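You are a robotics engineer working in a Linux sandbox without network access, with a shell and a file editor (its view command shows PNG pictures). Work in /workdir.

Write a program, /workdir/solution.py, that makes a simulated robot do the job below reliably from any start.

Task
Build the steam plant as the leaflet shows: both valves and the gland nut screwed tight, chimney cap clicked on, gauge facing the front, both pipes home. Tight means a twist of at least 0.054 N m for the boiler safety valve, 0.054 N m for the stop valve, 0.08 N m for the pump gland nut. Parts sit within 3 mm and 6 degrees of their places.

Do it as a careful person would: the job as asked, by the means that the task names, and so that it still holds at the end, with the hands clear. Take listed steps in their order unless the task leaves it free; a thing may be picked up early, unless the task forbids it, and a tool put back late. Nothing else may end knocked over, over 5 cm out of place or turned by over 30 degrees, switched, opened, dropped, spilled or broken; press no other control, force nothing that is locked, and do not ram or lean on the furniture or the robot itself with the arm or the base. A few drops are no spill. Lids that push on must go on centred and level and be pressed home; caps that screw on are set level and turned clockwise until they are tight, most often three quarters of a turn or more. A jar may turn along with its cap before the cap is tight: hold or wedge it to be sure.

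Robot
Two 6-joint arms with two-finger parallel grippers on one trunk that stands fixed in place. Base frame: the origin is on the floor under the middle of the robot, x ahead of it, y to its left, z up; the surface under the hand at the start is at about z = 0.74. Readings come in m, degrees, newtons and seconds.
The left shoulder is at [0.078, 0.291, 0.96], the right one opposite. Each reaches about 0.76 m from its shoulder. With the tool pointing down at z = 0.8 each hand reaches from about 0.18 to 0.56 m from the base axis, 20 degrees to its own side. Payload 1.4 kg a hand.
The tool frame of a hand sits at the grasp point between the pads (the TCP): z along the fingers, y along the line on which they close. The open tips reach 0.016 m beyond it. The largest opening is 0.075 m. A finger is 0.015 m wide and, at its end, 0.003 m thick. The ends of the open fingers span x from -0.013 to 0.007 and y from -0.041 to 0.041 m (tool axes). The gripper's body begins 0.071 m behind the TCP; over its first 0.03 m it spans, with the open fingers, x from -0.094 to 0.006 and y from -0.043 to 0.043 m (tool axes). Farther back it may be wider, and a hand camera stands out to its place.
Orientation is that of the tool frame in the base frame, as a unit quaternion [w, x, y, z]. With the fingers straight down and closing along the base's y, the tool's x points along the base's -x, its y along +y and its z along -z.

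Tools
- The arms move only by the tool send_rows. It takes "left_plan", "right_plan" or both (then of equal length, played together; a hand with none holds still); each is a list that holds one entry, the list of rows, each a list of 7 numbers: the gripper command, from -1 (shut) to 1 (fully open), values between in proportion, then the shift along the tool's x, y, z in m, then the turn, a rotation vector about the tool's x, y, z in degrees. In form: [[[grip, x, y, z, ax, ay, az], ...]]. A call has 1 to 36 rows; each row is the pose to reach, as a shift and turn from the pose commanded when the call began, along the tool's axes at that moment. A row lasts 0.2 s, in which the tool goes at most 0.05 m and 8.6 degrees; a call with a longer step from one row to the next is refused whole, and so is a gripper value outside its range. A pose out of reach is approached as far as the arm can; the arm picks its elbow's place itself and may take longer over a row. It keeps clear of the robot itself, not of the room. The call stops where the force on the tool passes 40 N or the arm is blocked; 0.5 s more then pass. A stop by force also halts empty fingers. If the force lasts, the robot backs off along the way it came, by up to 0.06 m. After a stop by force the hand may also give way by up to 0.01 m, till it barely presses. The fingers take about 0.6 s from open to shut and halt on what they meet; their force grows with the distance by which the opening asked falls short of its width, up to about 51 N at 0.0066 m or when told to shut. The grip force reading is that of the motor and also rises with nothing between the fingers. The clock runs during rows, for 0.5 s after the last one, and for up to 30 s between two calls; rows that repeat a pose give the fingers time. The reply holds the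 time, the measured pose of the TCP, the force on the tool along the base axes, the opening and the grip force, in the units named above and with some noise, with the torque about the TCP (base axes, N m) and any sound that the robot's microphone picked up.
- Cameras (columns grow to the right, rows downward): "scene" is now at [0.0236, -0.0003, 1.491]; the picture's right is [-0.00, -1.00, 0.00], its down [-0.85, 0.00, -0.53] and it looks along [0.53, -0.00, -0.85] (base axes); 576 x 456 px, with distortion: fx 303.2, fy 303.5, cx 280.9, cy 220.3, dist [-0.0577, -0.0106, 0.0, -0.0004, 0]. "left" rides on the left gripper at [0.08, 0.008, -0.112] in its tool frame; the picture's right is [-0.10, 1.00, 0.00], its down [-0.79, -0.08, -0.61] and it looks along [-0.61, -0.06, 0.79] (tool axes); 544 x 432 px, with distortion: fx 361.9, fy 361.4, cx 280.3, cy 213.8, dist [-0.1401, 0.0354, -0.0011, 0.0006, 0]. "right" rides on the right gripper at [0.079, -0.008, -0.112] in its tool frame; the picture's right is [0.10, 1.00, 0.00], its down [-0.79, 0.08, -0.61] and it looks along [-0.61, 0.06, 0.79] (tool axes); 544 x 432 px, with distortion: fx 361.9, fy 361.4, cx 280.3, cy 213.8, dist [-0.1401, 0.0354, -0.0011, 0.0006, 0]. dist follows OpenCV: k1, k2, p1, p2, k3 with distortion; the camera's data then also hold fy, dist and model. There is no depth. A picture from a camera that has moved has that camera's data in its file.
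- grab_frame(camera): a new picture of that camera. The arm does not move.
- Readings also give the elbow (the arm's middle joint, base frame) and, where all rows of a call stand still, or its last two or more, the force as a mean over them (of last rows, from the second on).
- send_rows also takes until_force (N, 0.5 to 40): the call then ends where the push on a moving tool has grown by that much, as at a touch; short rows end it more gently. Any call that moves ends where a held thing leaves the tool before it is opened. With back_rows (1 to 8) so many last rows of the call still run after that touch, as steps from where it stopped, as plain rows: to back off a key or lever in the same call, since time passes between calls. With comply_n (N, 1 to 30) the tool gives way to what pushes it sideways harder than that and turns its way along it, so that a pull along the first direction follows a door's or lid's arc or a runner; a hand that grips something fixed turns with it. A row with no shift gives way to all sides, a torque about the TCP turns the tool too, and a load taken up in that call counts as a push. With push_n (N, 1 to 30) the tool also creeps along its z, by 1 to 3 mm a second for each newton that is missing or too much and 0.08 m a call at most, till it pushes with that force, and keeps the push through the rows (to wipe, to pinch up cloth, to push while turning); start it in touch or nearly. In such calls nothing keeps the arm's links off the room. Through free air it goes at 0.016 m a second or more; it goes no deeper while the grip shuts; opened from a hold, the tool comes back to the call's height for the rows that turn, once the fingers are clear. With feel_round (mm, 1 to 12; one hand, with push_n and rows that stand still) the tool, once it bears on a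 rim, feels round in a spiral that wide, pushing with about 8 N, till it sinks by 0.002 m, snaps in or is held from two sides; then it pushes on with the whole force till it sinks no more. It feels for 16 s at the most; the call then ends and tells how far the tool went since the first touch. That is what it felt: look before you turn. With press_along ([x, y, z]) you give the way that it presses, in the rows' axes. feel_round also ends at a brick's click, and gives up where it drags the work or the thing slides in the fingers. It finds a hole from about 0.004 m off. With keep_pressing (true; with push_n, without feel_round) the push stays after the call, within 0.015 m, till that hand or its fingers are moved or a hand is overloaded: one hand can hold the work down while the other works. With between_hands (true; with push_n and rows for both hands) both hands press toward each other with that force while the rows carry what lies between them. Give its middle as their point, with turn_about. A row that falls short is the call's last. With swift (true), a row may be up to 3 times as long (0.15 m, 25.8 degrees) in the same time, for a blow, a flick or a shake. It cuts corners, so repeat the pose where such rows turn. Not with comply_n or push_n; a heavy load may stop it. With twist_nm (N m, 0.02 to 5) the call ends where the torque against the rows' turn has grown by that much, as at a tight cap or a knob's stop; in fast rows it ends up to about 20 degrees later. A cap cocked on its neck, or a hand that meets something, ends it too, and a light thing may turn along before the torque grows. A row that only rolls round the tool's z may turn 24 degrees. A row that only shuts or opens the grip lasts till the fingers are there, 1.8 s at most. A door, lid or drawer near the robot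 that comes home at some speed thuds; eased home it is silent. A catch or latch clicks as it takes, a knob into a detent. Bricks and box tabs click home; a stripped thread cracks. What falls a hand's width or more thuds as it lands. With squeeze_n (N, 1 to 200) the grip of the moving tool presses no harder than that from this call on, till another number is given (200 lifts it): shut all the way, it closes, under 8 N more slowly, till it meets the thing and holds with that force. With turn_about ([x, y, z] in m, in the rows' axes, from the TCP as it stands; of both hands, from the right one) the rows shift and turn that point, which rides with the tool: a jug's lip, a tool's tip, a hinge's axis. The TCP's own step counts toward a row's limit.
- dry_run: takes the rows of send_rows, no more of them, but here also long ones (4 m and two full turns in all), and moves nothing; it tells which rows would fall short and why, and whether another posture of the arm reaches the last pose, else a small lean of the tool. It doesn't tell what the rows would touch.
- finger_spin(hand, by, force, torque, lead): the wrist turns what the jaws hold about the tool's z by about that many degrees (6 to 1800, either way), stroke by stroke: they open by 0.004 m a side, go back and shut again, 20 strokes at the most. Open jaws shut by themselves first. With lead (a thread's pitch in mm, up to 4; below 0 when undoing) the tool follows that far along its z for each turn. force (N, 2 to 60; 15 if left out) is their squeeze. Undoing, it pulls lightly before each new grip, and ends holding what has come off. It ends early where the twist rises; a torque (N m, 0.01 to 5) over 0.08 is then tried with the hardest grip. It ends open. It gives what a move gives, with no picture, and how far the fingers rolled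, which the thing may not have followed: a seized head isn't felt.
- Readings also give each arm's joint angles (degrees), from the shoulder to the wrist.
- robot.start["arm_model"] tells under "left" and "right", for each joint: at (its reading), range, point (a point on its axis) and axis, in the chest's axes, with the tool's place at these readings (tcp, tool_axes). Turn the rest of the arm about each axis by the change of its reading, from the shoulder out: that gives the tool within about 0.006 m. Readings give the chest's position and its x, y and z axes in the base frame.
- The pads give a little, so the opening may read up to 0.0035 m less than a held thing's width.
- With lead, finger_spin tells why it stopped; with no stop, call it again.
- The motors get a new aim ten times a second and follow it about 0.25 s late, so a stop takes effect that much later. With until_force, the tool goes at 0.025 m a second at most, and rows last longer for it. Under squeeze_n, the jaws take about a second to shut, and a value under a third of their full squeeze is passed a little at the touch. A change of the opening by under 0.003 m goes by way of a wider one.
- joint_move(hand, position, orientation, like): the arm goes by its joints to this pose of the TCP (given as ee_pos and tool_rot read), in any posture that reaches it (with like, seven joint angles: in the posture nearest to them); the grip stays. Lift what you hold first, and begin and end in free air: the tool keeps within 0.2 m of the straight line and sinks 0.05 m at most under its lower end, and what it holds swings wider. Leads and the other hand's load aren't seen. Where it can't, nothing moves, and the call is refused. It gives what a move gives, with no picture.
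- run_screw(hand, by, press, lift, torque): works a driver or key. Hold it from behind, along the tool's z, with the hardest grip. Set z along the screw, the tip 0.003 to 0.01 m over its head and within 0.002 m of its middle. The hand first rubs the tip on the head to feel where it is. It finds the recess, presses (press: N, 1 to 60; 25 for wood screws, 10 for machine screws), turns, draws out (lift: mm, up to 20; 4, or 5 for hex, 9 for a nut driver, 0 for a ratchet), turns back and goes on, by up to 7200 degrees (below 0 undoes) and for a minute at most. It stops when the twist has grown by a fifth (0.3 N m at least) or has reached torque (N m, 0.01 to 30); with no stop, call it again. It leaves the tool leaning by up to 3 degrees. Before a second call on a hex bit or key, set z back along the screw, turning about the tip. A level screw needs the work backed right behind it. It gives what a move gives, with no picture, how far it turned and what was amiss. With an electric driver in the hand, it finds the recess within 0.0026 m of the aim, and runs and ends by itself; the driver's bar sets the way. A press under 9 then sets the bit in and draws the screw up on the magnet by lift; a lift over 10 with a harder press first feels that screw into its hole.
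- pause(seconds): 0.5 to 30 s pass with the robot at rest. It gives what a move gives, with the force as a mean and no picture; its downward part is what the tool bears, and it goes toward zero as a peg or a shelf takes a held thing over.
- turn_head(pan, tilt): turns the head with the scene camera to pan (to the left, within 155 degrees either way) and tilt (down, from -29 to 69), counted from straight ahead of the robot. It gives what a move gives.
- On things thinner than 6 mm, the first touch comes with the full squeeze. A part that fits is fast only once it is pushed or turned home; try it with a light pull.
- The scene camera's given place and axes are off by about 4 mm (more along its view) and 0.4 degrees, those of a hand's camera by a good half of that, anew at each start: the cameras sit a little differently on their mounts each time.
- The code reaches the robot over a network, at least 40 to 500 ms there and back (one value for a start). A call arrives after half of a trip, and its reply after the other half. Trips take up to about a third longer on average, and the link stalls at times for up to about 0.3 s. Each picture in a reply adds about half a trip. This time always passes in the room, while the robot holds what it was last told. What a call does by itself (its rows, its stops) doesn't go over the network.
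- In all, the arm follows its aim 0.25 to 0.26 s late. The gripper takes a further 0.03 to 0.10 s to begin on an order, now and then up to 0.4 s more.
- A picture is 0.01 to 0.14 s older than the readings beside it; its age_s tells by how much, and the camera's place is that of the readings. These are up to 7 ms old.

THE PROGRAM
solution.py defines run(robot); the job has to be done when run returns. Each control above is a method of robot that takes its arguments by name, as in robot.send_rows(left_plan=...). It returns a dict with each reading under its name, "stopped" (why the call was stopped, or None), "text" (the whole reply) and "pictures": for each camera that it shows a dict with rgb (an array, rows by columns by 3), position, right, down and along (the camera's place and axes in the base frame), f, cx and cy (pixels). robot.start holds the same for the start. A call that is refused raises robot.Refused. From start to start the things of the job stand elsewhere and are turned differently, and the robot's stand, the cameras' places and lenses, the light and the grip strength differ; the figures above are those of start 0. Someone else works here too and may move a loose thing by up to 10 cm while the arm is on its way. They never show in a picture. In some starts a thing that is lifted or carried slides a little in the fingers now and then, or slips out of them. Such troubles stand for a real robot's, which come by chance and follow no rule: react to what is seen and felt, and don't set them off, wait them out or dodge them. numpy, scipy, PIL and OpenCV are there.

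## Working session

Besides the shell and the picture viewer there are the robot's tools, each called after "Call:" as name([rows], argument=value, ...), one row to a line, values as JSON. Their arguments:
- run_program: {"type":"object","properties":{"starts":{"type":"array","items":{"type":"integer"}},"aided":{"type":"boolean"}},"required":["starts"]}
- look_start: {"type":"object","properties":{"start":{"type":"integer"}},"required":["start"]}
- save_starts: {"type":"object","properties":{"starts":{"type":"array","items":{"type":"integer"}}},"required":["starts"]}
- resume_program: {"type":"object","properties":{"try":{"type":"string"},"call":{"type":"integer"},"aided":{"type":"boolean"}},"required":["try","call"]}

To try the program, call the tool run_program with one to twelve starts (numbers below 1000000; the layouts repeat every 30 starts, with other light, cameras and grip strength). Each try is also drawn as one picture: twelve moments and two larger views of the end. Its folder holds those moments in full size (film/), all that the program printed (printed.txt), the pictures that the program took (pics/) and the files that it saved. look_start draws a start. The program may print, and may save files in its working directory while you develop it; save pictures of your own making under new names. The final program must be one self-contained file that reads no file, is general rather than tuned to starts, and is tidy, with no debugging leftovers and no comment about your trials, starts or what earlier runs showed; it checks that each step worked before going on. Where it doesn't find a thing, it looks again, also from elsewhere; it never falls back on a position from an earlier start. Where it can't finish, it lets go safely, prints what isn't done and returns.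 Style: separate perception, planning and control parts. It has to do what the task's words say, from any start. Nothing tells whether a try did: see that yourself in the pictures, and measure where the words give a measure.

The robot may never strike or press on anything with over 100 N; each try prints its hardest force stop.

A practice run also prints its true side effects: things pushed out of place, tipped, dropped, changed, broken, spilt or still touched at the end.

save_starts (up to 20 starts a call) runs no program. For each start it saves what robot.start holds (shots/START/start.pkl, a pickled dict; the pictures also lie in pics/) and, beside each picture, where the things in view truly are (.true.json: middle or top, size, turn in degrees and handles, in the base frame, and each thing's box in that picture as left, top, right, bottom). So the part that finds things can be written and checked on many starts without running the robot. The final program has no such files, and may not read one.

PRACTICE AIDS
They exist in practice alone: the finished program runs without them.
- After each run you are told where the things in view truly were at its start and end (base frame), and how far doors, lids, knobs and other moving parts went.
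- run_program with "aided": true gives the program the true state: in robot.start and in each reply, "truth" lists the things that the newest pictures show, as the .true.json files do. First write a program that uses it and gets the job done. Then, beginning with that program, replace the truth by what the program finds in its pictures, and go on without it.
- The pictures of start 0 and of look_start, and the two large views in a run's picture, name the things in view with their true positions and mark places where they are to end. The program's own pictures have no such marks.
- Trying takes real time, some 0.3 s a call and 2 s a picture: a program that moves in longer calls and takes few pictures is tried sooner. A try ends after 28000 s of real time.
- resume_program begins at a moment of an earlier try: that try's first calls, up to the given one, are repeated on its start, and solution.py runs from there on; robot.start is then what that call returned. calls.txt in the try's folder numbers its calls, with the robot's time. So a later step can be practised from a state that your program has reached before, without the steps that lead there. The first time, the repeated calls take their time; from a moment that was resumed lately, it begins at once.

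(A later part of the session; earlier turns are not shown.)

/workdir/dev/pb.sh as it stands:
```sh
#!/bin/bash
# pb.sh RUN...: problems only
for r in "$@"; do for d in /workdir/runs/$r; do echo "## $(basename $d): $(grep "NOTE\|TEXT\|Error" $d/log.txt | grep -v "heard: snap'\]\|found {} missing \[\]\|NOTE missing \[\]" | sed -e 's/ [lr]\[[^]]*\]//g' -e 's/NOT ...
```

```bash
cd /workdir; wc -l src/*.py; W=900 bash dev/pb.sh '030_start*'
```

```text
   129 src/00_geometry.py
   184 src/10_shape.py
   194 src/12_parts.py
    33 src/14_hand_shape.py
   149 src/16_kinds.py
   291 src/20_fit.py
    76 src/24_colour.py
   261 src/26_scene.py
   242 src/28_search.py
   156 src/30_arm.py
   190 src/32_space.py
   274 src/34_route.py
    65 src/36_sight.py
   271 src/40_hand.py
   318 src/42_pilot.py
   393 src/44_skills.py
   162 src/50_job.py
  3388 total
## 030_start112: ; [78] TEXT ['row 10 (left hand): held thing left tool; [78] reset send [-23. -7. 32. -25. -20. -50.]; [83] firebox has left jaws; [85] reset follow [0. 1. -0. 0. 0. 0.]; [159] review []; [212] reset follow [1. 1. 0. -1. -0. 0.]; [231] firebox is not where it was; [277] firebox is nowhere to be seen; [311] firebox is not where it was; [357] firebox is nowhere to be seen; [487] firebox does not go in; [487] review []; [512] left arm does not reach; [512] review []; [622] firebox does not go in; [622] review []; [707] firebox does not go in; [717] firebox could not be fitted; [719] failed ['firebox', 'boiler', 'safety valve', 'stop valve', 'gauge', 'chimney', 'cap', 'tank', 'pump', 's
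## 030_start118: ; [40] strainer is not where it was; [63] reset follow [-0. -1. -1. 0. 0. 0.]; [65] left arm does not reach; [78] TEXT ['row 10 (left hand): held thing left tool; [78] reset send [-18. -3. 17. -14. -32. -34.]; [83] strainer has left jaws; [128] strainer is not where it was; [154] strainer is held otherwise than planned; [163] review []; [410] TEXT ['row 2 (left hand): held thing left tool; [410] reset send [-0. -0. -0. 0. 0. 0.]; [414] gauge has left jaws; [497] found {'strainer': np.float64(0.74), 'gauge': np.float64(0.44)} missing []; [501] review []; [501] there is no way to take gauge to its seat; [544] gauge is nowhere to be seen; [581] gauge lies otherwise than planned x11; [603] gauge could not be fitted; [605] failed ['gauge', 'chimney', 'cap', 'tank', 'pump', 'strainer', 'gland nut', 'lid', 'ram', 'wide pipe', '
## 030_start128: ; [213] stop valve is not where it was; [325] reset follow [-0. 1. -1. 5. 0. 0.]; [331] gauge lies otherwise than planned; [503] reset follow [-0. 1. -1. 7. 0. 0.]; [511] pump is not on its seat; [542] review [] x2; [858] failed []
## 030_start131: ; [173] reset follow [0. -0. -2. 2. -0. -0.]; [433] INJECT gauge [0.48 0.08 0.93]; [440] gauge has left jaws; [559] INJECT cap [0.58 0.12 1.03]; [560] TEXT ['heard: thud']; [565] cap has left jaws; [645] found {'cap': np.float64(0.68)} missing []; [645] there is no way to take cap to its seat; [688] cap is nowhere to be seen; [723] there is no way to take cap to its seat; [723] cap could not be fitted; [725] failed ['cap', 'tank', 'pump', 'strainer', 'gland nut', 'lid', 'ram', 'wide pipe', 'narrow pipe']
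## 030_start133: ; [185] INJECT safety valve [0.47 0.24 0.92]; [186] TEXT ['heard: thud']; [191] safety valve has left jaws; [462] gauge does not go in; [466] review []; [528] INJECT chimney [0.56 0.23 0.98]; [529] TEXT ['heard: thud']; [535] chimney has left jaws; [883] reset follow [0. 1. 0. -1. -0. -0.]; [990] INJECT narrow pipe [0.41 -0.03 0.89]; [991] TEXT ['heard: thud']; [997] narrow pipe has left jaws; [1079] review []; [1081] failed []
## 030_start142: ; [16] reset follow [0. 1. -2. 0. -0. -0.]; [82] reset follow [0. -1. -0. 0. -0. 0.]; [597] reset follow [0. -1. 1. 0. -0. 0.]; [770] TEXT ['row 2 (right hand): held thing left tool; [770] reset send [2. -29. 67. -64. -21. -67.]; [777] lid has left jaws; [813] reset follow [0. 0. -2. 1. 0. 0.]; [837] review []; [916] INJECT wide pipe [0.42 0.1 0.89]; [922] wide pipe has left jaws; [966] there is no way to take wide pipe to its seat; [994] wide pipe is held otherwise than planned; [1074] review []; [1076] failed []
## 030_start144: ; [220] INJECT stop valve [0.45 0.22 0.97]; [221] TEXT ['heard: thud']; [226] stop valve has left jaws; [672] INJECT lid [0.4 -0.29 0.88]; [673] TEXT ['heard: thud']; [678] lid has left jaws; [682] reset follow [0. 0. 1. -0. -0. -0.]; [757] ram lies otherwise than planned; [880] review []; [882] failed []
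## 030_start148: ; [40] strainer is not where it was; [776] review []; [778] failed []
## 030_start93: ; [790] review []; [792] failed []
## 030_start94: ; [38] found {'ram': np.float64(0.61)} missing []; [67] firebox is not where it was; [165] safety valve lies otherwise than planned; [728] lid lies otherwise than planned; [732] lid is not where it was; [876] review []; [878] failed []
## 030_start97: ; [102] boiler is not where it was; [108] late jaws x2; [396] reset follow [-0. -0. -1. 1. -0. 0.]; [446] TEXT ['row 9 (right hand): held thing left tool; [446] reset send [-19. -17. 56. -46. -2. 6.]; [451] pump has left jaws; [504] review []; [723] ram lies otherwise than planned; [830] TEXT ['heard: thud']; [830] late jaws; [831] TEXT ['heard: thud']; [851] review ['wide pipe', 'boiler']; [859] boiler is not where it was; [868] reset follow [-1. 3. -0. -2. 1. -1.]; [906] boiler is nowhere to be seen; [942] boiler is not where it was; [1003] boiler has shifted in jaws; [1017] boiler is not where it was; [1024] late jaws; [1116] boiler is not where it was x2; [1172] boiler could not be fitted; [1174] failed ['boiler', 'wide pipe']
## 030_start98: ; [285] reset follow [-0. 1. -2. 3. 0. 0.]; [351] gauge does not go in; [356] review []; [373] reset follow [-0. -1. -0. 3. 0. 0.]; [379] gauge lies otherwise than planned; [469] tank is not where it was; [779] TEXT ['row 9 (left hand): held thing left tool; [779] reset send [57. -39. 72. -29. 6. 99.]; [784] ram has left jaws; [840] review []; [840] there is no way to take ram to its seat; [862] reset follow [0. 2. -0. -1. 1. 0.]; [933] reset follow [-0. 0. -1. 5. 0. 0.]; [949] TEXT ['row 9 (left hand): held thing left tool; [949] reset send [4. 3. -5. 1. -1. -4.]; [954] narrow pipe has left jaws; [1009] review []; [1026] reset follow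 [0. 1. 0. -1. 0. 0.]; [1038] narrow pipe lies otherwise than planned; [1049] TEXT ['row 3 (left hand): held thing left tool; [1049] reset send [-0. -1. -0. 0. -0. -0.]; [1054] narrow pipe has left jaws; [1110] review []; [1118] reset follow [-1. 1. 1. -1. -
```

```bash
cd /workdir; cat src/50_job.py
```

```text
# =============================================================================
# The job
# =============================================================================

MOST_LEGS, MOST_DEAD_ENDS, MOST_REPAIRS = 14, 3, 6


def first_look(rig):
    """Parks the arms out of the head's sight and finds the board."""
    for hand in rig.hands:
        hand.find_mount()
        hand.travel([posture(hand, PARK)], opening=0)
    for pan, tilt in (0, 54), (10, 46), (-10, 62):
        scene = Scene.from_overview(rig.overview(pan, tilt))
        if scene:
            return scene
    raise Trouble("the bedplate was not found")


@contextlib.contextmanager
def tolerated():
    """Reports trouble in a step that the job can go on without."""
    try:
        yield
    except Trouble as trouble:
        print(f"trouble: {trouble}")


class Builder:
    """Fits the parts in the leaflet's order, and gets over what goes wrong on the way."""

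    def __init__(self, rig):
        self.rig, self.scene = rig, first_look(rig)
        self.pilot = Pilot(rig, self.scene)
        self.watcher = Watcher(self.pilot)
        self.fitted, self.doubtful = set(), []

    def router(self, kind, barred=()):
        return Router(self.scene, self.rig.hands, kind, barred)

    def carry_out(self, kind, leg, barred):
        """Makes a transfer. If it fails, the hand draws back and the grasp is barred."""
        transfer = Transfer(self.watcher, kind, leg)
        try:
            transfer.run()
        except Trouble as trouble:
            self.rig.has_knocked |= transfer.has_touched
            if transfer.attempted is not None:
                barred.append((leg.hand, transfer.attempted))
            with tolerated():
                transfer.abandon(isinstance(trouble, Lost))
            raise

    def lay_down(self):
        """Empties the hands onto the board."""
        for body in [hand.load for hand in self.rig.hands if hand.load]:
            kind, barred = KINDS[body.name], []
            for _ in range(3):
                leg = body.parent and self.router(kind, barred).way_down(body)
                with tolerated():
                    if leg:
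                        self.carry_out(kind, leg, barred)

    def early_leg(self, kind, barred):
        """A transfer that moves a part aside now, if the plant will stand in the way when its turn comes."""
        self.lay_down()
        body, future = self.scene.parts[kind.name], self.scene.foreseen(kind)
        late = Router(future, self.rig.hands, kind).first_leg(future.parts[kind.name])
        if late and late.cost < 3 * TRANSFER_COST or self.scene.near_seat(body):
            return None
        early = self.router(kind, barred).first_leg(body, future)
        return early if early and (not late or early.cost < late.cost - 1.5) else None

    def next_leg(self, kind, barred):
        """The next transfer on a part's way to its seat; none while an earlier part is off its own."""
        if self.rig.has_knocked:
            self.watcher.review(self.doubtful)
        if self.missing()[0] != kind.name:
            return None
        leg = self.router(kind, barred).first_leg(self.scene.parts[kind.name])
        if leg is None:
            raise Lost(f"there is no way to take the {kind.name} to its seat")
        return leg

    def work_on(self, kind, choose):
        """Makes the transfers that are chosen for a part, and finds it again when it is lost."""
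        barred, dead_ends, lost, dropped = [], 0, kind.name not in self.scene.parts, False
        for _ in range(MOST_LEGS):
            leg = None
            try:
                if lost:
                    self.lay_down()
                    self.watcher.find_again(kind)
                if dropped:
                    self.prepare()
                lost = dropped = False
                leg = not self.scene.is_seated(kind) and choose(kind, barred)
                if not leg:
                    return
                self.carry_out(kind, leg, barred)
            except Trouble as trouble:
                print(f"trouble: {trouble}")
                lost, dropped = lost or isinstance(trouble, (Lost, Unseen)), dropped or isinstance(trouble, Dropped)
                dead_ends += leg is None
            if dead_ends == MOST_DEAD_ENDS:
                return

    def prepare(self):
        """Finds the loose parts, and moves aside those that could not be reached later."""
        self.watcher.take_stock()
        for kind in KINDS.values():
            self.work_on(kind, self.early_leg)
            self.lay_down()

    def fit(self, kind):
        """Fits a part, or puts one right that has been disturbed."""
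        is_repair = kind.name in self.fitted
        self.lay_down()
        if not (is_repair and self.watcher.confirm(kind, []) or self.scene.is_pinned(kind)):
            self.work_on(kind, self.next_leg)
        if self.scene.is_seated(kind):
            self.fitted.add(kind.name)
            self.rig.has_knocked |= is_repair
        elif self.missing()[0] == kind.name:
            self.lay_down()
            body = self.scene.parts.get(kind.name)
            if not (is_repair and body and self.scene.near_seat(body)):
                raise Trouble(f"the {kind.name} could not be fitted")
            self.scene.attach(kind)
            self.doubtful.append(kind.name)

    def build(self):
        """Fits the first part that is missing, till a last look finds none."""
        self.prepare()
        for _ in range(len(KINDS) + 2 * MOST_REPAIRS):
            if not self.missing():
                self.watcher.review(self.doubtful)
            if not self.missing():
                return
            self.fit(KINDS[self.missing()[0]])

    def finish(self):
        """Lets go, draws the arms back and returns the parts that are not surely fitted."""
        self.lay_down()
        for hand in self.rig.hands:
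            with tolerated():
                self.pilot.park(hand)
        return self.doubtful + self.missing()

    def missing(self):
        return [name for name, kind in KINDS.items() if not self.scene.is_seated(kind)]


def run(robot):
    missing = list(KINDS)
    with tolerated():
        builder = Builder(Rig(robot))
        with tolerated():
            builder.build()
        missing = builder.finish()
    print(f"not fitted: {', '.join(missing)}" if missing else "the steam plant is built")
```

```bash
cd /workdir; cat src/44_skills.py
```

```text
# =============================================================================
# Control: picking, placing and fastening
# =============================================================================

STIR_ROWS, STIR_RADIUS, STIR_SWING, STIR_FORCE = 20, 1.5 * MM, 3.5 * DEG, 2.5
SLIDE_FORCE, SLIDE_STEP, LONG_ENTRY = 1.2, 8 * MM, 15 * MM
STROKE_TURNS = np.arange(96, -97, -8) * DEG
SCREW_GAP, GAP_DOUBT, THREAD_LEAD = 0.8 * MM, 0.6 * MM, MM / (2 * np.pi)
SAFE_SLIP, OVERTURN = 5 * MM, 500 * DEG
RUNNING_SQUEEZE, TIGHT_SQUEEZE, IDLE_TWIST = 14, 28, 0.05


def stand_off(space, hand, near, cloud):
    """The pose from which a pose near a grasp is best approached, and to which the hand draws back."""
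    options = [shift(z=up) @ near @ shift(z=-back)
               for up, back in ((0, 0.06), (0.03, 0.03), (0.06, 0), (0, 0.03), (0.03, 0), (0, 0.01))]

    def worth(option):
        angles = hand.model.solve(option)
        return sum(min(spare, 0) for spare in (
            space.room(straight(near, option), cloud).min() - 10 * MM, space.forearm_gap(hand.model, angles) - 10 * MM,
            stand_gap(hand.model, option) - STAND_GAP, hand.model.leeway(angles) - DEG))

    return max(options, key=worth)


def stirred(poses, point, radius, swing):
    """The poses with a circling and a swinging about the upright through a point laid over them."""
    rows = np.arange(len(poses))
    fade = np.minimum(rows[::-1] / 3, 1)
    circle = radius * fade * np.exp(2j * np.pi * rows / 9)
    yaws = swing * fade * np.sin(np.pi * rows / 2)
    return np.array([shift(step.real, step.imag) @ turn(UP, yaw, carry(tool, point)) @ tool
                     for step, yaw, tool in zip(circle, yaws, poses)])


class Transfer:
    """Carries out one leg of a part's route."""

    def __init__(self, watcher, kind, leg):
        self.watcher, self.pilot, self.scene = watcher, watcher.pilot, watcher.scene
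        self.kind, self.leg, self.hand, self.station = kind, leg, leg.hand, leg.station
        self.body = self.scene.parts[kind.name]
        self.entry = self.station.entry
        self.rim = kind.rim if self.station.final else self.entry
        self.thread, self.shy = np.array([kind.thread, kind.shy]) * MM * self.station.final
        self.observer, self.is_at, self.is_in, self.has_touched = None, None, False, False
        self.attempted = self.body.world @ leg.pick

    def run(self):
        captive = self.scene.is_captive(self.body)
        if captive:
            self.resume()
        else:
            if not self.hand.load:
                self.pick()
            self.bring()
        self.has_touched = self.station.final
        self.insert() if self.entry else self.press(1.0)
        self.is_in = True
        if self.thread:
            self.screw(captive)
        if self.shy:
            self.hand.move(self.goal(self.shy))
            self.hand.settle(self.goal(self.shy), MM, self.foot)
        if self.station.final:
            self.scene.fastened.add(self.kind.name)
        self.release()
        if self.station.final:
            self.confirm()

    def abandon(self, lost):
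        """Takes the hand out after a mishap: up with its load, or else open and back."""
        hand = self.hand
        if hand.load and not (lost or self.is_in):
            rise = self.rim + HOVER - self.offset[2]
            if rise > 3 * MM and np.hypot(*self.offset[:2]) < 30 * MM:
                hand.head_for(shift(z=rise) @ hand.pose)
        elif hand.load or self.is_at:
            self.release()

    # Where things are

    def respin(self, place, like):
        return spun_like(place, like) if self.kind.symmetry == ROUND else place

    @property
    def target(self):
        place = self.station.place
        return self.scene.seat_like(self.kind, place) if self.station.final else place

    def goal(self, height=0.0):
        """The tool's pose that holds the part at a height over its station."""
        return shift(z=height) @ self.target @ inverse(self.body.local)

    def swung(self, angle, height):
        """The tool's pose in the planned grasp, swung about the part's axis."""
        return shift(z=height) @ self.target @ turn(UP, angle) @ self.leg.put

    @property
    def foot(self):
        return self.body.local[:3, 3]

    @property
    def offset(self):
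        """How high the part is over its station, and how far aside where it enters."""
        miss = (self.body.world - self.target)[:3]
        return miss[:, 3] + max(self.entry - miss[2, 3], 0) * miss[:, 2] * [1, 1, 0]

    def is_sunk(self):
        depth, aside = self.entry - self.offset[2], np.hypot(*self.offset[:2])
        return ((4 * MM if self.entry > LONG_ENTRY else 2.2 * MM) < depth < self.entry + 3 * MM
                and aside < np.interp(depth, (7 * MM, 14 * MM), (4.5 * MM, 8 * MM)))

    def is_tighter(self, tool, planned, opening):
        """Whether the hand has markedly less room in a pose than in the one that was planned."""
        model, space = self.hand.model, Space(self.scene, [self.body])
        now, before = crowding(space, model, np.array([tool, planned]), gripper_cloud(model, opening))
        return now > before + 1.5 and differ(tool, planned, 2 * MM, 2 * DEG)

    def measure(self, slack, earlier=()):
        """Finds out how the part lies in the jaws; deep in a well, only where the hand is."""
        self.hand.check_hold()
        if self.station.final and self.kind.well and self.offset[2] < self.kind.well * MM / 2:
            return [self.watcher.look(self.hand)]
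        base = self.scene.base_of(self.kind) if self.station.final else None
        views = self.watcher.measure(self.hand, self.observer, base, slack if self.observer else slack / 2, earlier)
        self.body.local = self.respin(self.body.local, inverse(self.leg.put))
        if self.body.quality < 0.35 and not self.is_sunk():
            raise Unseen(f"the {self.body.name} is not seen in the hand")
        if not self.is_in and differ(self.leg.put, inverse(self.body.local), 6 * MM, 10 * DEG):
            self.attempted = None
            raise Trouble(f"the {self.body.name} has shifted in the jaws")
        return views

    # The steps

    def take_hold(self, grip, planned):
        """Closes the jaws on the part, which was planned to be at a pose, looking at it on the way."""
        hand, body = self.hand, self.body
        opening = open_for(self.leg.width, self.leg.origin.play)

        def grasp(back=0.0):
            return self.respin(body.local, planned) @ grip @ shift(z=-back)

        def sight():
            self.watcher.sight(hand, body)
            if differ(planned @ grip, grasp(), 9 * MM, 8 * DEG) or self.is_tighter(grasp(), planned @ grip, opening):
                self.attempted = None
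                raise Trouble(f"the {body.name} lies otherwise than planned")

        start = stand_off(self.pilot.space(), hand, grasp(BACK_OFF), gripper_cloud(hand.model, opening))
        self.pilot.make_room(hand, np.array([start, grasp(), shift(z=self.leg.origin.lift) @ grasp()]))
        self.pilot.go(hand, hand.model.solve(start), opening)
        sight()
        hand.move(grasp(BACK_OFF), 0.7)
        sight()
        self.is_at = self.leg.origin
        del self.watcher.sights[body.name]
        hand.move(grasp(BACK_OFF - 10 * MM))
        hand.settle(grasp(BACK_OFF - 10 * MM), 2.5 * MM)
        hand.move(grasp(7 * MM))
        hand.move(grasp())
        hand.settle(grasp(), 1.2 * MM)
        held = inverse(hand.pose) @ body.local
        hand.grip(0)
        if not hand.holds(self.leg.width):
            raise Lost(f"the jaws missed the {body.name}")
        body.local, body.parent = self.respin(held, inverse(self.leg.put)), hand.frame
        hand.load, hand.load_width, hand.lead_samples = body, self.leg.width, 0

    def pick(self):
        """Takes the part and lifts it: out of a holder or seat along its own axis."""
        way = self.body.local[:3, 2] if self.leg.origin.lift > LIFT and self.body.local[2, 2] > 0.85 else UP
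        self.take_hold(self.leg.pick, self.body.local)
        self.scene.fastened.discard(self.kind.name)
        lifted = shift(*(way * self.leg.origin.lift)) @ self.hand.pose
        self.hand.head_for(lifted)
        if (lifted - self.hand.pose)[2, 3] > 5 * MM:
            self.hand.head_for(lifted)

    def resume(self):
        """Takes hold of a part that has caught on its seat, to go on fastening it."""
        self.attempted = self.station.place @ self.leg.put
        self.take_hold(self.leg.put, self.target)
        self.is_at, self.is_in = self.station, True
        self.post_observer()
        self.measure(2)

    def post(self, observer, eyes=()):
        """Brings a hand to where it sees the part go in; with eyes, from another side than theirs."""
        hand, hover = self.hand, self.goal(self.rim + HOVER)
        tools = [hover, self.goal(), self.goal() @ shift(z=-0.09), self.goal(0.06) @ shift(z=-BACK_OFF)]
        if self.thread:
            tools += [self.swung(angle, 0) for angle in self.stroke_range()[::3]]
        path = hand.model.solve(np.array(tools))
        marks = carry(shift(z=self.rim + 3 * MM) @ self.target, thinned(self.kind.shape.skin, 8 * MM))
        hiding = self.scene.bodies([self.body]) + arm_bodies(hand.model, path[0], hand.opening)
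        if eyes:
            return self.pilot.post(observer, marks, hiding, eyes=eyes)
        return self.pilot.post(observer, marks, hiding, path, [carry(hover, hand.model.mount[:3, 3])],
                               along=hover[:3, 1])

    def post_observer(self):
        """Has the other hand watch, or else keep out of the way."""
        other = self.pilot.rig.other(self.hand)
        self.observer = other if self.post(other) else None
        if not self.observer:
            self.pilot.park(other)

    def check_base(self, views):
        """Looks closer at the part that this one goes onto, if the pictures do not bear it out."""
        base = self.scene.base_of(self.kind)
        outlines = [Outline(view, base, self.scene.bodies()) for view in views]
        if base in self.scene.seated and sum(map(len, outlines)) > 40 and edge_support(outlines) < LEAST_SIGHT:
            if not self.watcher.confirm(KINDS[base.name], views):
                self.attempted = None
                raise Trouble(f"the {base.name} has left its seat")
            self.post_observer()
            self.measure(1)

    def triangulate(self, views):
        """Measures with the observer's picture from a second side, if the hand's own does not show the foot."""
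        foot, observer = self.body.world[:3, 3], self.observer
        if observer and len(views) > 1 and not views[0].contains(views[0].project(foot)):
            if self.post(observer, [views[1].world[:3, 3]]):
                second = self.watcher.look(observer)
                self.post_observer()
                self.measure(1, [second] * second.is_placed)

    def bring(self):
        """Carries the part to above its station, with the other hand watching."""
        self.attempted = self.station.place @ self.leg.put
        self.body.local = self.respin(self.body.local, inverse(self.leg.put))
        self.post_observer()
        self.hand.check_hold()
        if self.pilot.go(self.hand, self.hand.model.solve(self.goal(self.rim + HOVER))) or not self.observer:
            self.post_observer()
        self.is_at = self.station
        views = self.measure(2)
        if self.station.final:
            self.check_base(views)
        if self.entry:
            self.triangulate(views)
        if self.is_tighter(self.goal(), self.swung(0, 0), open_for(self.leg.width, self.station.play)):
            self.attempted = None
            raise Trouble(f"the {self.body.name} is held otherwise than planned")

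    def touch_down(self):
        hand, entry = self.hand, self.entry
        if self.offset[2] < entry + 2 * MM:
            hand.head_for(shift(z=entry + 6 * MM - self.offset[2]) @ hand.pose)
        if self.offset[2] > self.rim + 9 * MM > entry + 9 * MM:
            hand.move(self.goal(self.rim + 3 * MM))
        hand.move(self.goal(entry + 7 * MM))
        hand.move(self.goal(entry + 3 * MM))
        hand.settle(self.goal(entry + 2.5 * MM), 1.5 * MM, self.foot, tries=2)
        hand.bear(np.array([self.goal(entry - 1.5 * MM)] * 3), np.ones(3), self.foot)

    def stir(self, centre):
        """Rubs the part about on the rim of its station, so that it may find its way in."""
        poses = [shift(*centre) @ self.goal(min(self.offset[2], self.entry))] * STIR_ROWS
        self.hand.bear(stirred(poses, self.foot, STIR_RADIUS, STIR_SWING),
                       np.minimum(np.arange(STIR_ROWS) / 8, 1) * STIR_FORCE, self.foot, 0.5 * (self.entry > LONG_ENTRY))

    def slide(self):
        """Lowers the part through a long bore, a step at a time. Returns whether it followed."""
        while self.offset[2] > LONG_ENTRY:
            top = self.offset[2]
            poses = [self.goal(height) for height in np.linspace(top - 2 * MM, top - SLIDE_STEP, 5)]
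            self.hand.bear(stirred(poses, self.foot, MM, 0), np.full(5, SLIDE_FORCE / 2), self.foot, 1.0)
            if self.offset[2] > top - 0.4 * SLIDE_STEP:
                return False
        return True

    def press(self, force):
        """Slides the part down, presses it onto its station and eases off."""
        gentle, clicks = min(force, SLIDE_FORCE), self.pilot.rig.clicks
        heights = np.linspace(self.offset[2], self.shy, int(abs(self.offset[2] - self.shy) / (3 * MM)) + 3)
        poses = np.array([self.goal(height) for height in np.r_[heights, np.full(7, self.shy)]])
        forces = np.r_[np.full(len(heights), gentle), np.linspace(gentle, force, 5), force, force]
        with contextlib.suppress(Blocked):
            self.hand.bear(stirred(poses, self.foot, MM, 1.5 * DEG) if self.entry else poses, forces, self.foot,
                           0.4 * (self.entry > LONG_ENTRY))
            if force > gentle:
                self.hand.bear(poses[-2:], [force / 2, gentle], self.foot)
        if self.kind.clicks and self.station.final and self.pilot.rig.clicks > clicks:
            self.scene.fastened.add(self.kind.name)

    def insert(self):
        """Works the part down into its station: till it clicks, is home, or rests on its thread."""
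        kind, seating = self.kind, self.station.final and not self.shy
        force, centre, allowed = kind.press if seating else SLIDE_FORCE, np.zeros(3), 1.3 * MM
        for attempt in range(9):
            if not self.is_sunk():
                if attempt % 3 == 0 or np.hypot(*self.offset[:2]) > 4.5 * MM:
                    self.touch_down()
                    centre = np.zeros(3)
                self.stir(centre)
            pressing = self.is_sunk() and not self.thread and self.slide()
            if pressing:
                self.press(force)
                if seating and kind.clicks and (self.scene.is_fast(kind) or force > 2 * kind.press):
                    return
                force += 0.4 * kind.press * (seating and kind.clicks)
            self.measure(0.4 if self.is_sunk() else 1)
            is_down = self.offset[2] < self.thread + self.shy + allowed and np.hypot(*self.offset[:2]) < 2.5 * MM
            if is_down and not (seating and kind.clicks):
                return
            allowed = min(allowed + 0.4 * MM * pressing, SEAT_SHIFT)
            centre = np.clip(centre - 0.7 * self.offset * [1, 1, 0], -4 * MM, 4 * MM)
        raise Trouble(f"the {self.body.name} does not go in")

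    def stroke_range(self):
        """The turns about the part's axis, highest first, through which the hand can swing freely."""
        model, middle = self.hand.model, len(STROKE_TURNS) // 2
        tools = np.array([self.swung(angle, 0) for angle in STROKE_TURNS])
        room = self.pilot.space().room(tools, gripper_cloud(model, open_for(self.leg.width)))
        angles = model.solve(tools)
        free = (model.leeway(angles) > 4 * DEG) & (model.elbow_leeway(angles) > 0.7 * STEADY_ELBOW) & (room > 2 * MM)
        free |= (STROKE_TURNS <= 0) & (STROKE_TURNS > -self.station.stroke)
        runs = np.cumsum(~free)
        return STROKE_TURNS[free & (runs == runs[middle])]

    def regrip(self, swing, start, gap, squeeze, look):
        """Opens the jaws, swings them back to the start of a stroke and shuts them on the part again."""
        hand = self.hand
        hand.relax()
        hand.grip(open_for(self.leg.width))
        angles = np.linspace(swing, start, int(abs(start - swing) / ROW_TURN) + 2)
        tools = np.array([self.swung(angle, gap) for angle in angles])
        hand.follow(hand.solve(tools), 1.0)
        if look:
            self.watcher.look(hand)
        if hand.settle(tools[-1], 1.2 * MM, tries=5) > 4 * MM:
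            raise Trouble(f"the jaws do not get back to the {self.body.name}")
        hand.grip(0, squeeze)
        self.body.local = self.respin(inverse(hand.pose) @ shift(z=gap) @ self.target, inverse(self.leg.put))

    def stroke(self, length, gap, force):
        """Turns the part clockwise and follows it down its thread, by gap at the most."""
        axis = self.body.world[:3, 3]
        poses = [shift(z=-min(angle * THREAD_LEAD, gap)) @ turn(UP, -angle, axis) @ self.hand.pose
                 for angle in np.linspace(0, length, int(length / ROW_TURN) + 2)[1:]]
        self.hand.bear(np.array(poses), np.full(len(poses), force), self.foot)

    def screw(self, resumed):
        """Runs the part down in long strokes, then turns on in short ones till the jaws slip on it."""
        turns, short = self.stroke_range(), 2 * SAFE_SLIP / self.leg.width
        start, swing, needed = 0.0, None, IDLE_TWIST + 1.3 * self.kind.twist
        self.hand.grip(0, RUNNING_SQUEEZE)
        for attempt in range(3):
            gap, doubt = (min(self.offset[2], self.thread), GAP_DOUBT) if resumed else (self.thread, 0)
            twists = [0, 0, 0]
            while gap + doubt > -OVERTURN * THREAD_LEAD and np.median(twists[-3:]) < needed:
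                length = np.clip((gap - doubt) / THREAD_LEAD, short, turns[0] - turns[-1])
                squeeze = RUNNING_SQUEEZE if length > short else TIGHT_SQUEEZE + 8 * attempt
                if swing is not None:
                    last, start = start, np.clip(length / 2, turns[-1] + length, turns[0])
                    self.regrip(swing, start, max(gap, 0), squeeze, abs(start - last) > 10 * DEG)
                length = min(length, start - turns[-1])
                self.stroke(length, max(gap, 0), 1.5 * (swing is None))
                twists.append(self.hand.twist * (squeeze > RUNNING_SQUEEZE))
                gap, swing = gap - length * THREAD_LEAD, start - length
            self.hand.relax()
            self.measure(2)
            if self.offset[2] < SCREW_GAP and (np.median(twists[-3:]) > needed or attempt == 2):
                return
            resumed = True
        raise Trouble(f"the {self.body.name} does not screw down")

    def release(self):
        """Lets go and draws back: along the fingers, but straight up out of a well."""
        hand, body, play = self.hand, self.body, self.is_at.play if self.is_at else JAW_PLAY
        with contextlib.suppress(Trouble):
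            hand.relax()
        self.scene.detach(body)
        if self.is_in and self.station.final and self.kind.is_fastener:
            body.local = shift(z=np.clip(self.offset[2], 0, self.thread)) @ self.target
        hand.load, opening = None, open_for(self.leg.width, play)
        hand.grip(opening)
        if hand.opening < opening - 0.8 * MM:
            hand.grip(hand.opening - MM)
        back, up = hand.pose @ shift(z=-BACK_OFF), shift(z=BACK_OFF) @ hand.pose
        hand.head_for(up if play < JAW_PLAY or hand.reaches(up) > hand.reaches(back) else back)
        self.is_at = None
        hand.head_for(stand_off(Space(self.scene, [body]), hand, hand.pose, gripper_cloud(hand.model, opening)), 0.7)

    def confirm(self):
        watcher, kind = self.watcher, self.kind
        if not watcher.confirm(kind, [watcher.look(eye) for eye in (self.hand, self.observer) if eye]):
            raise (Trouble if self.body.quality > LEAST_SIGHT else Lost)(f"the {kind.name} is not on its seat")
```

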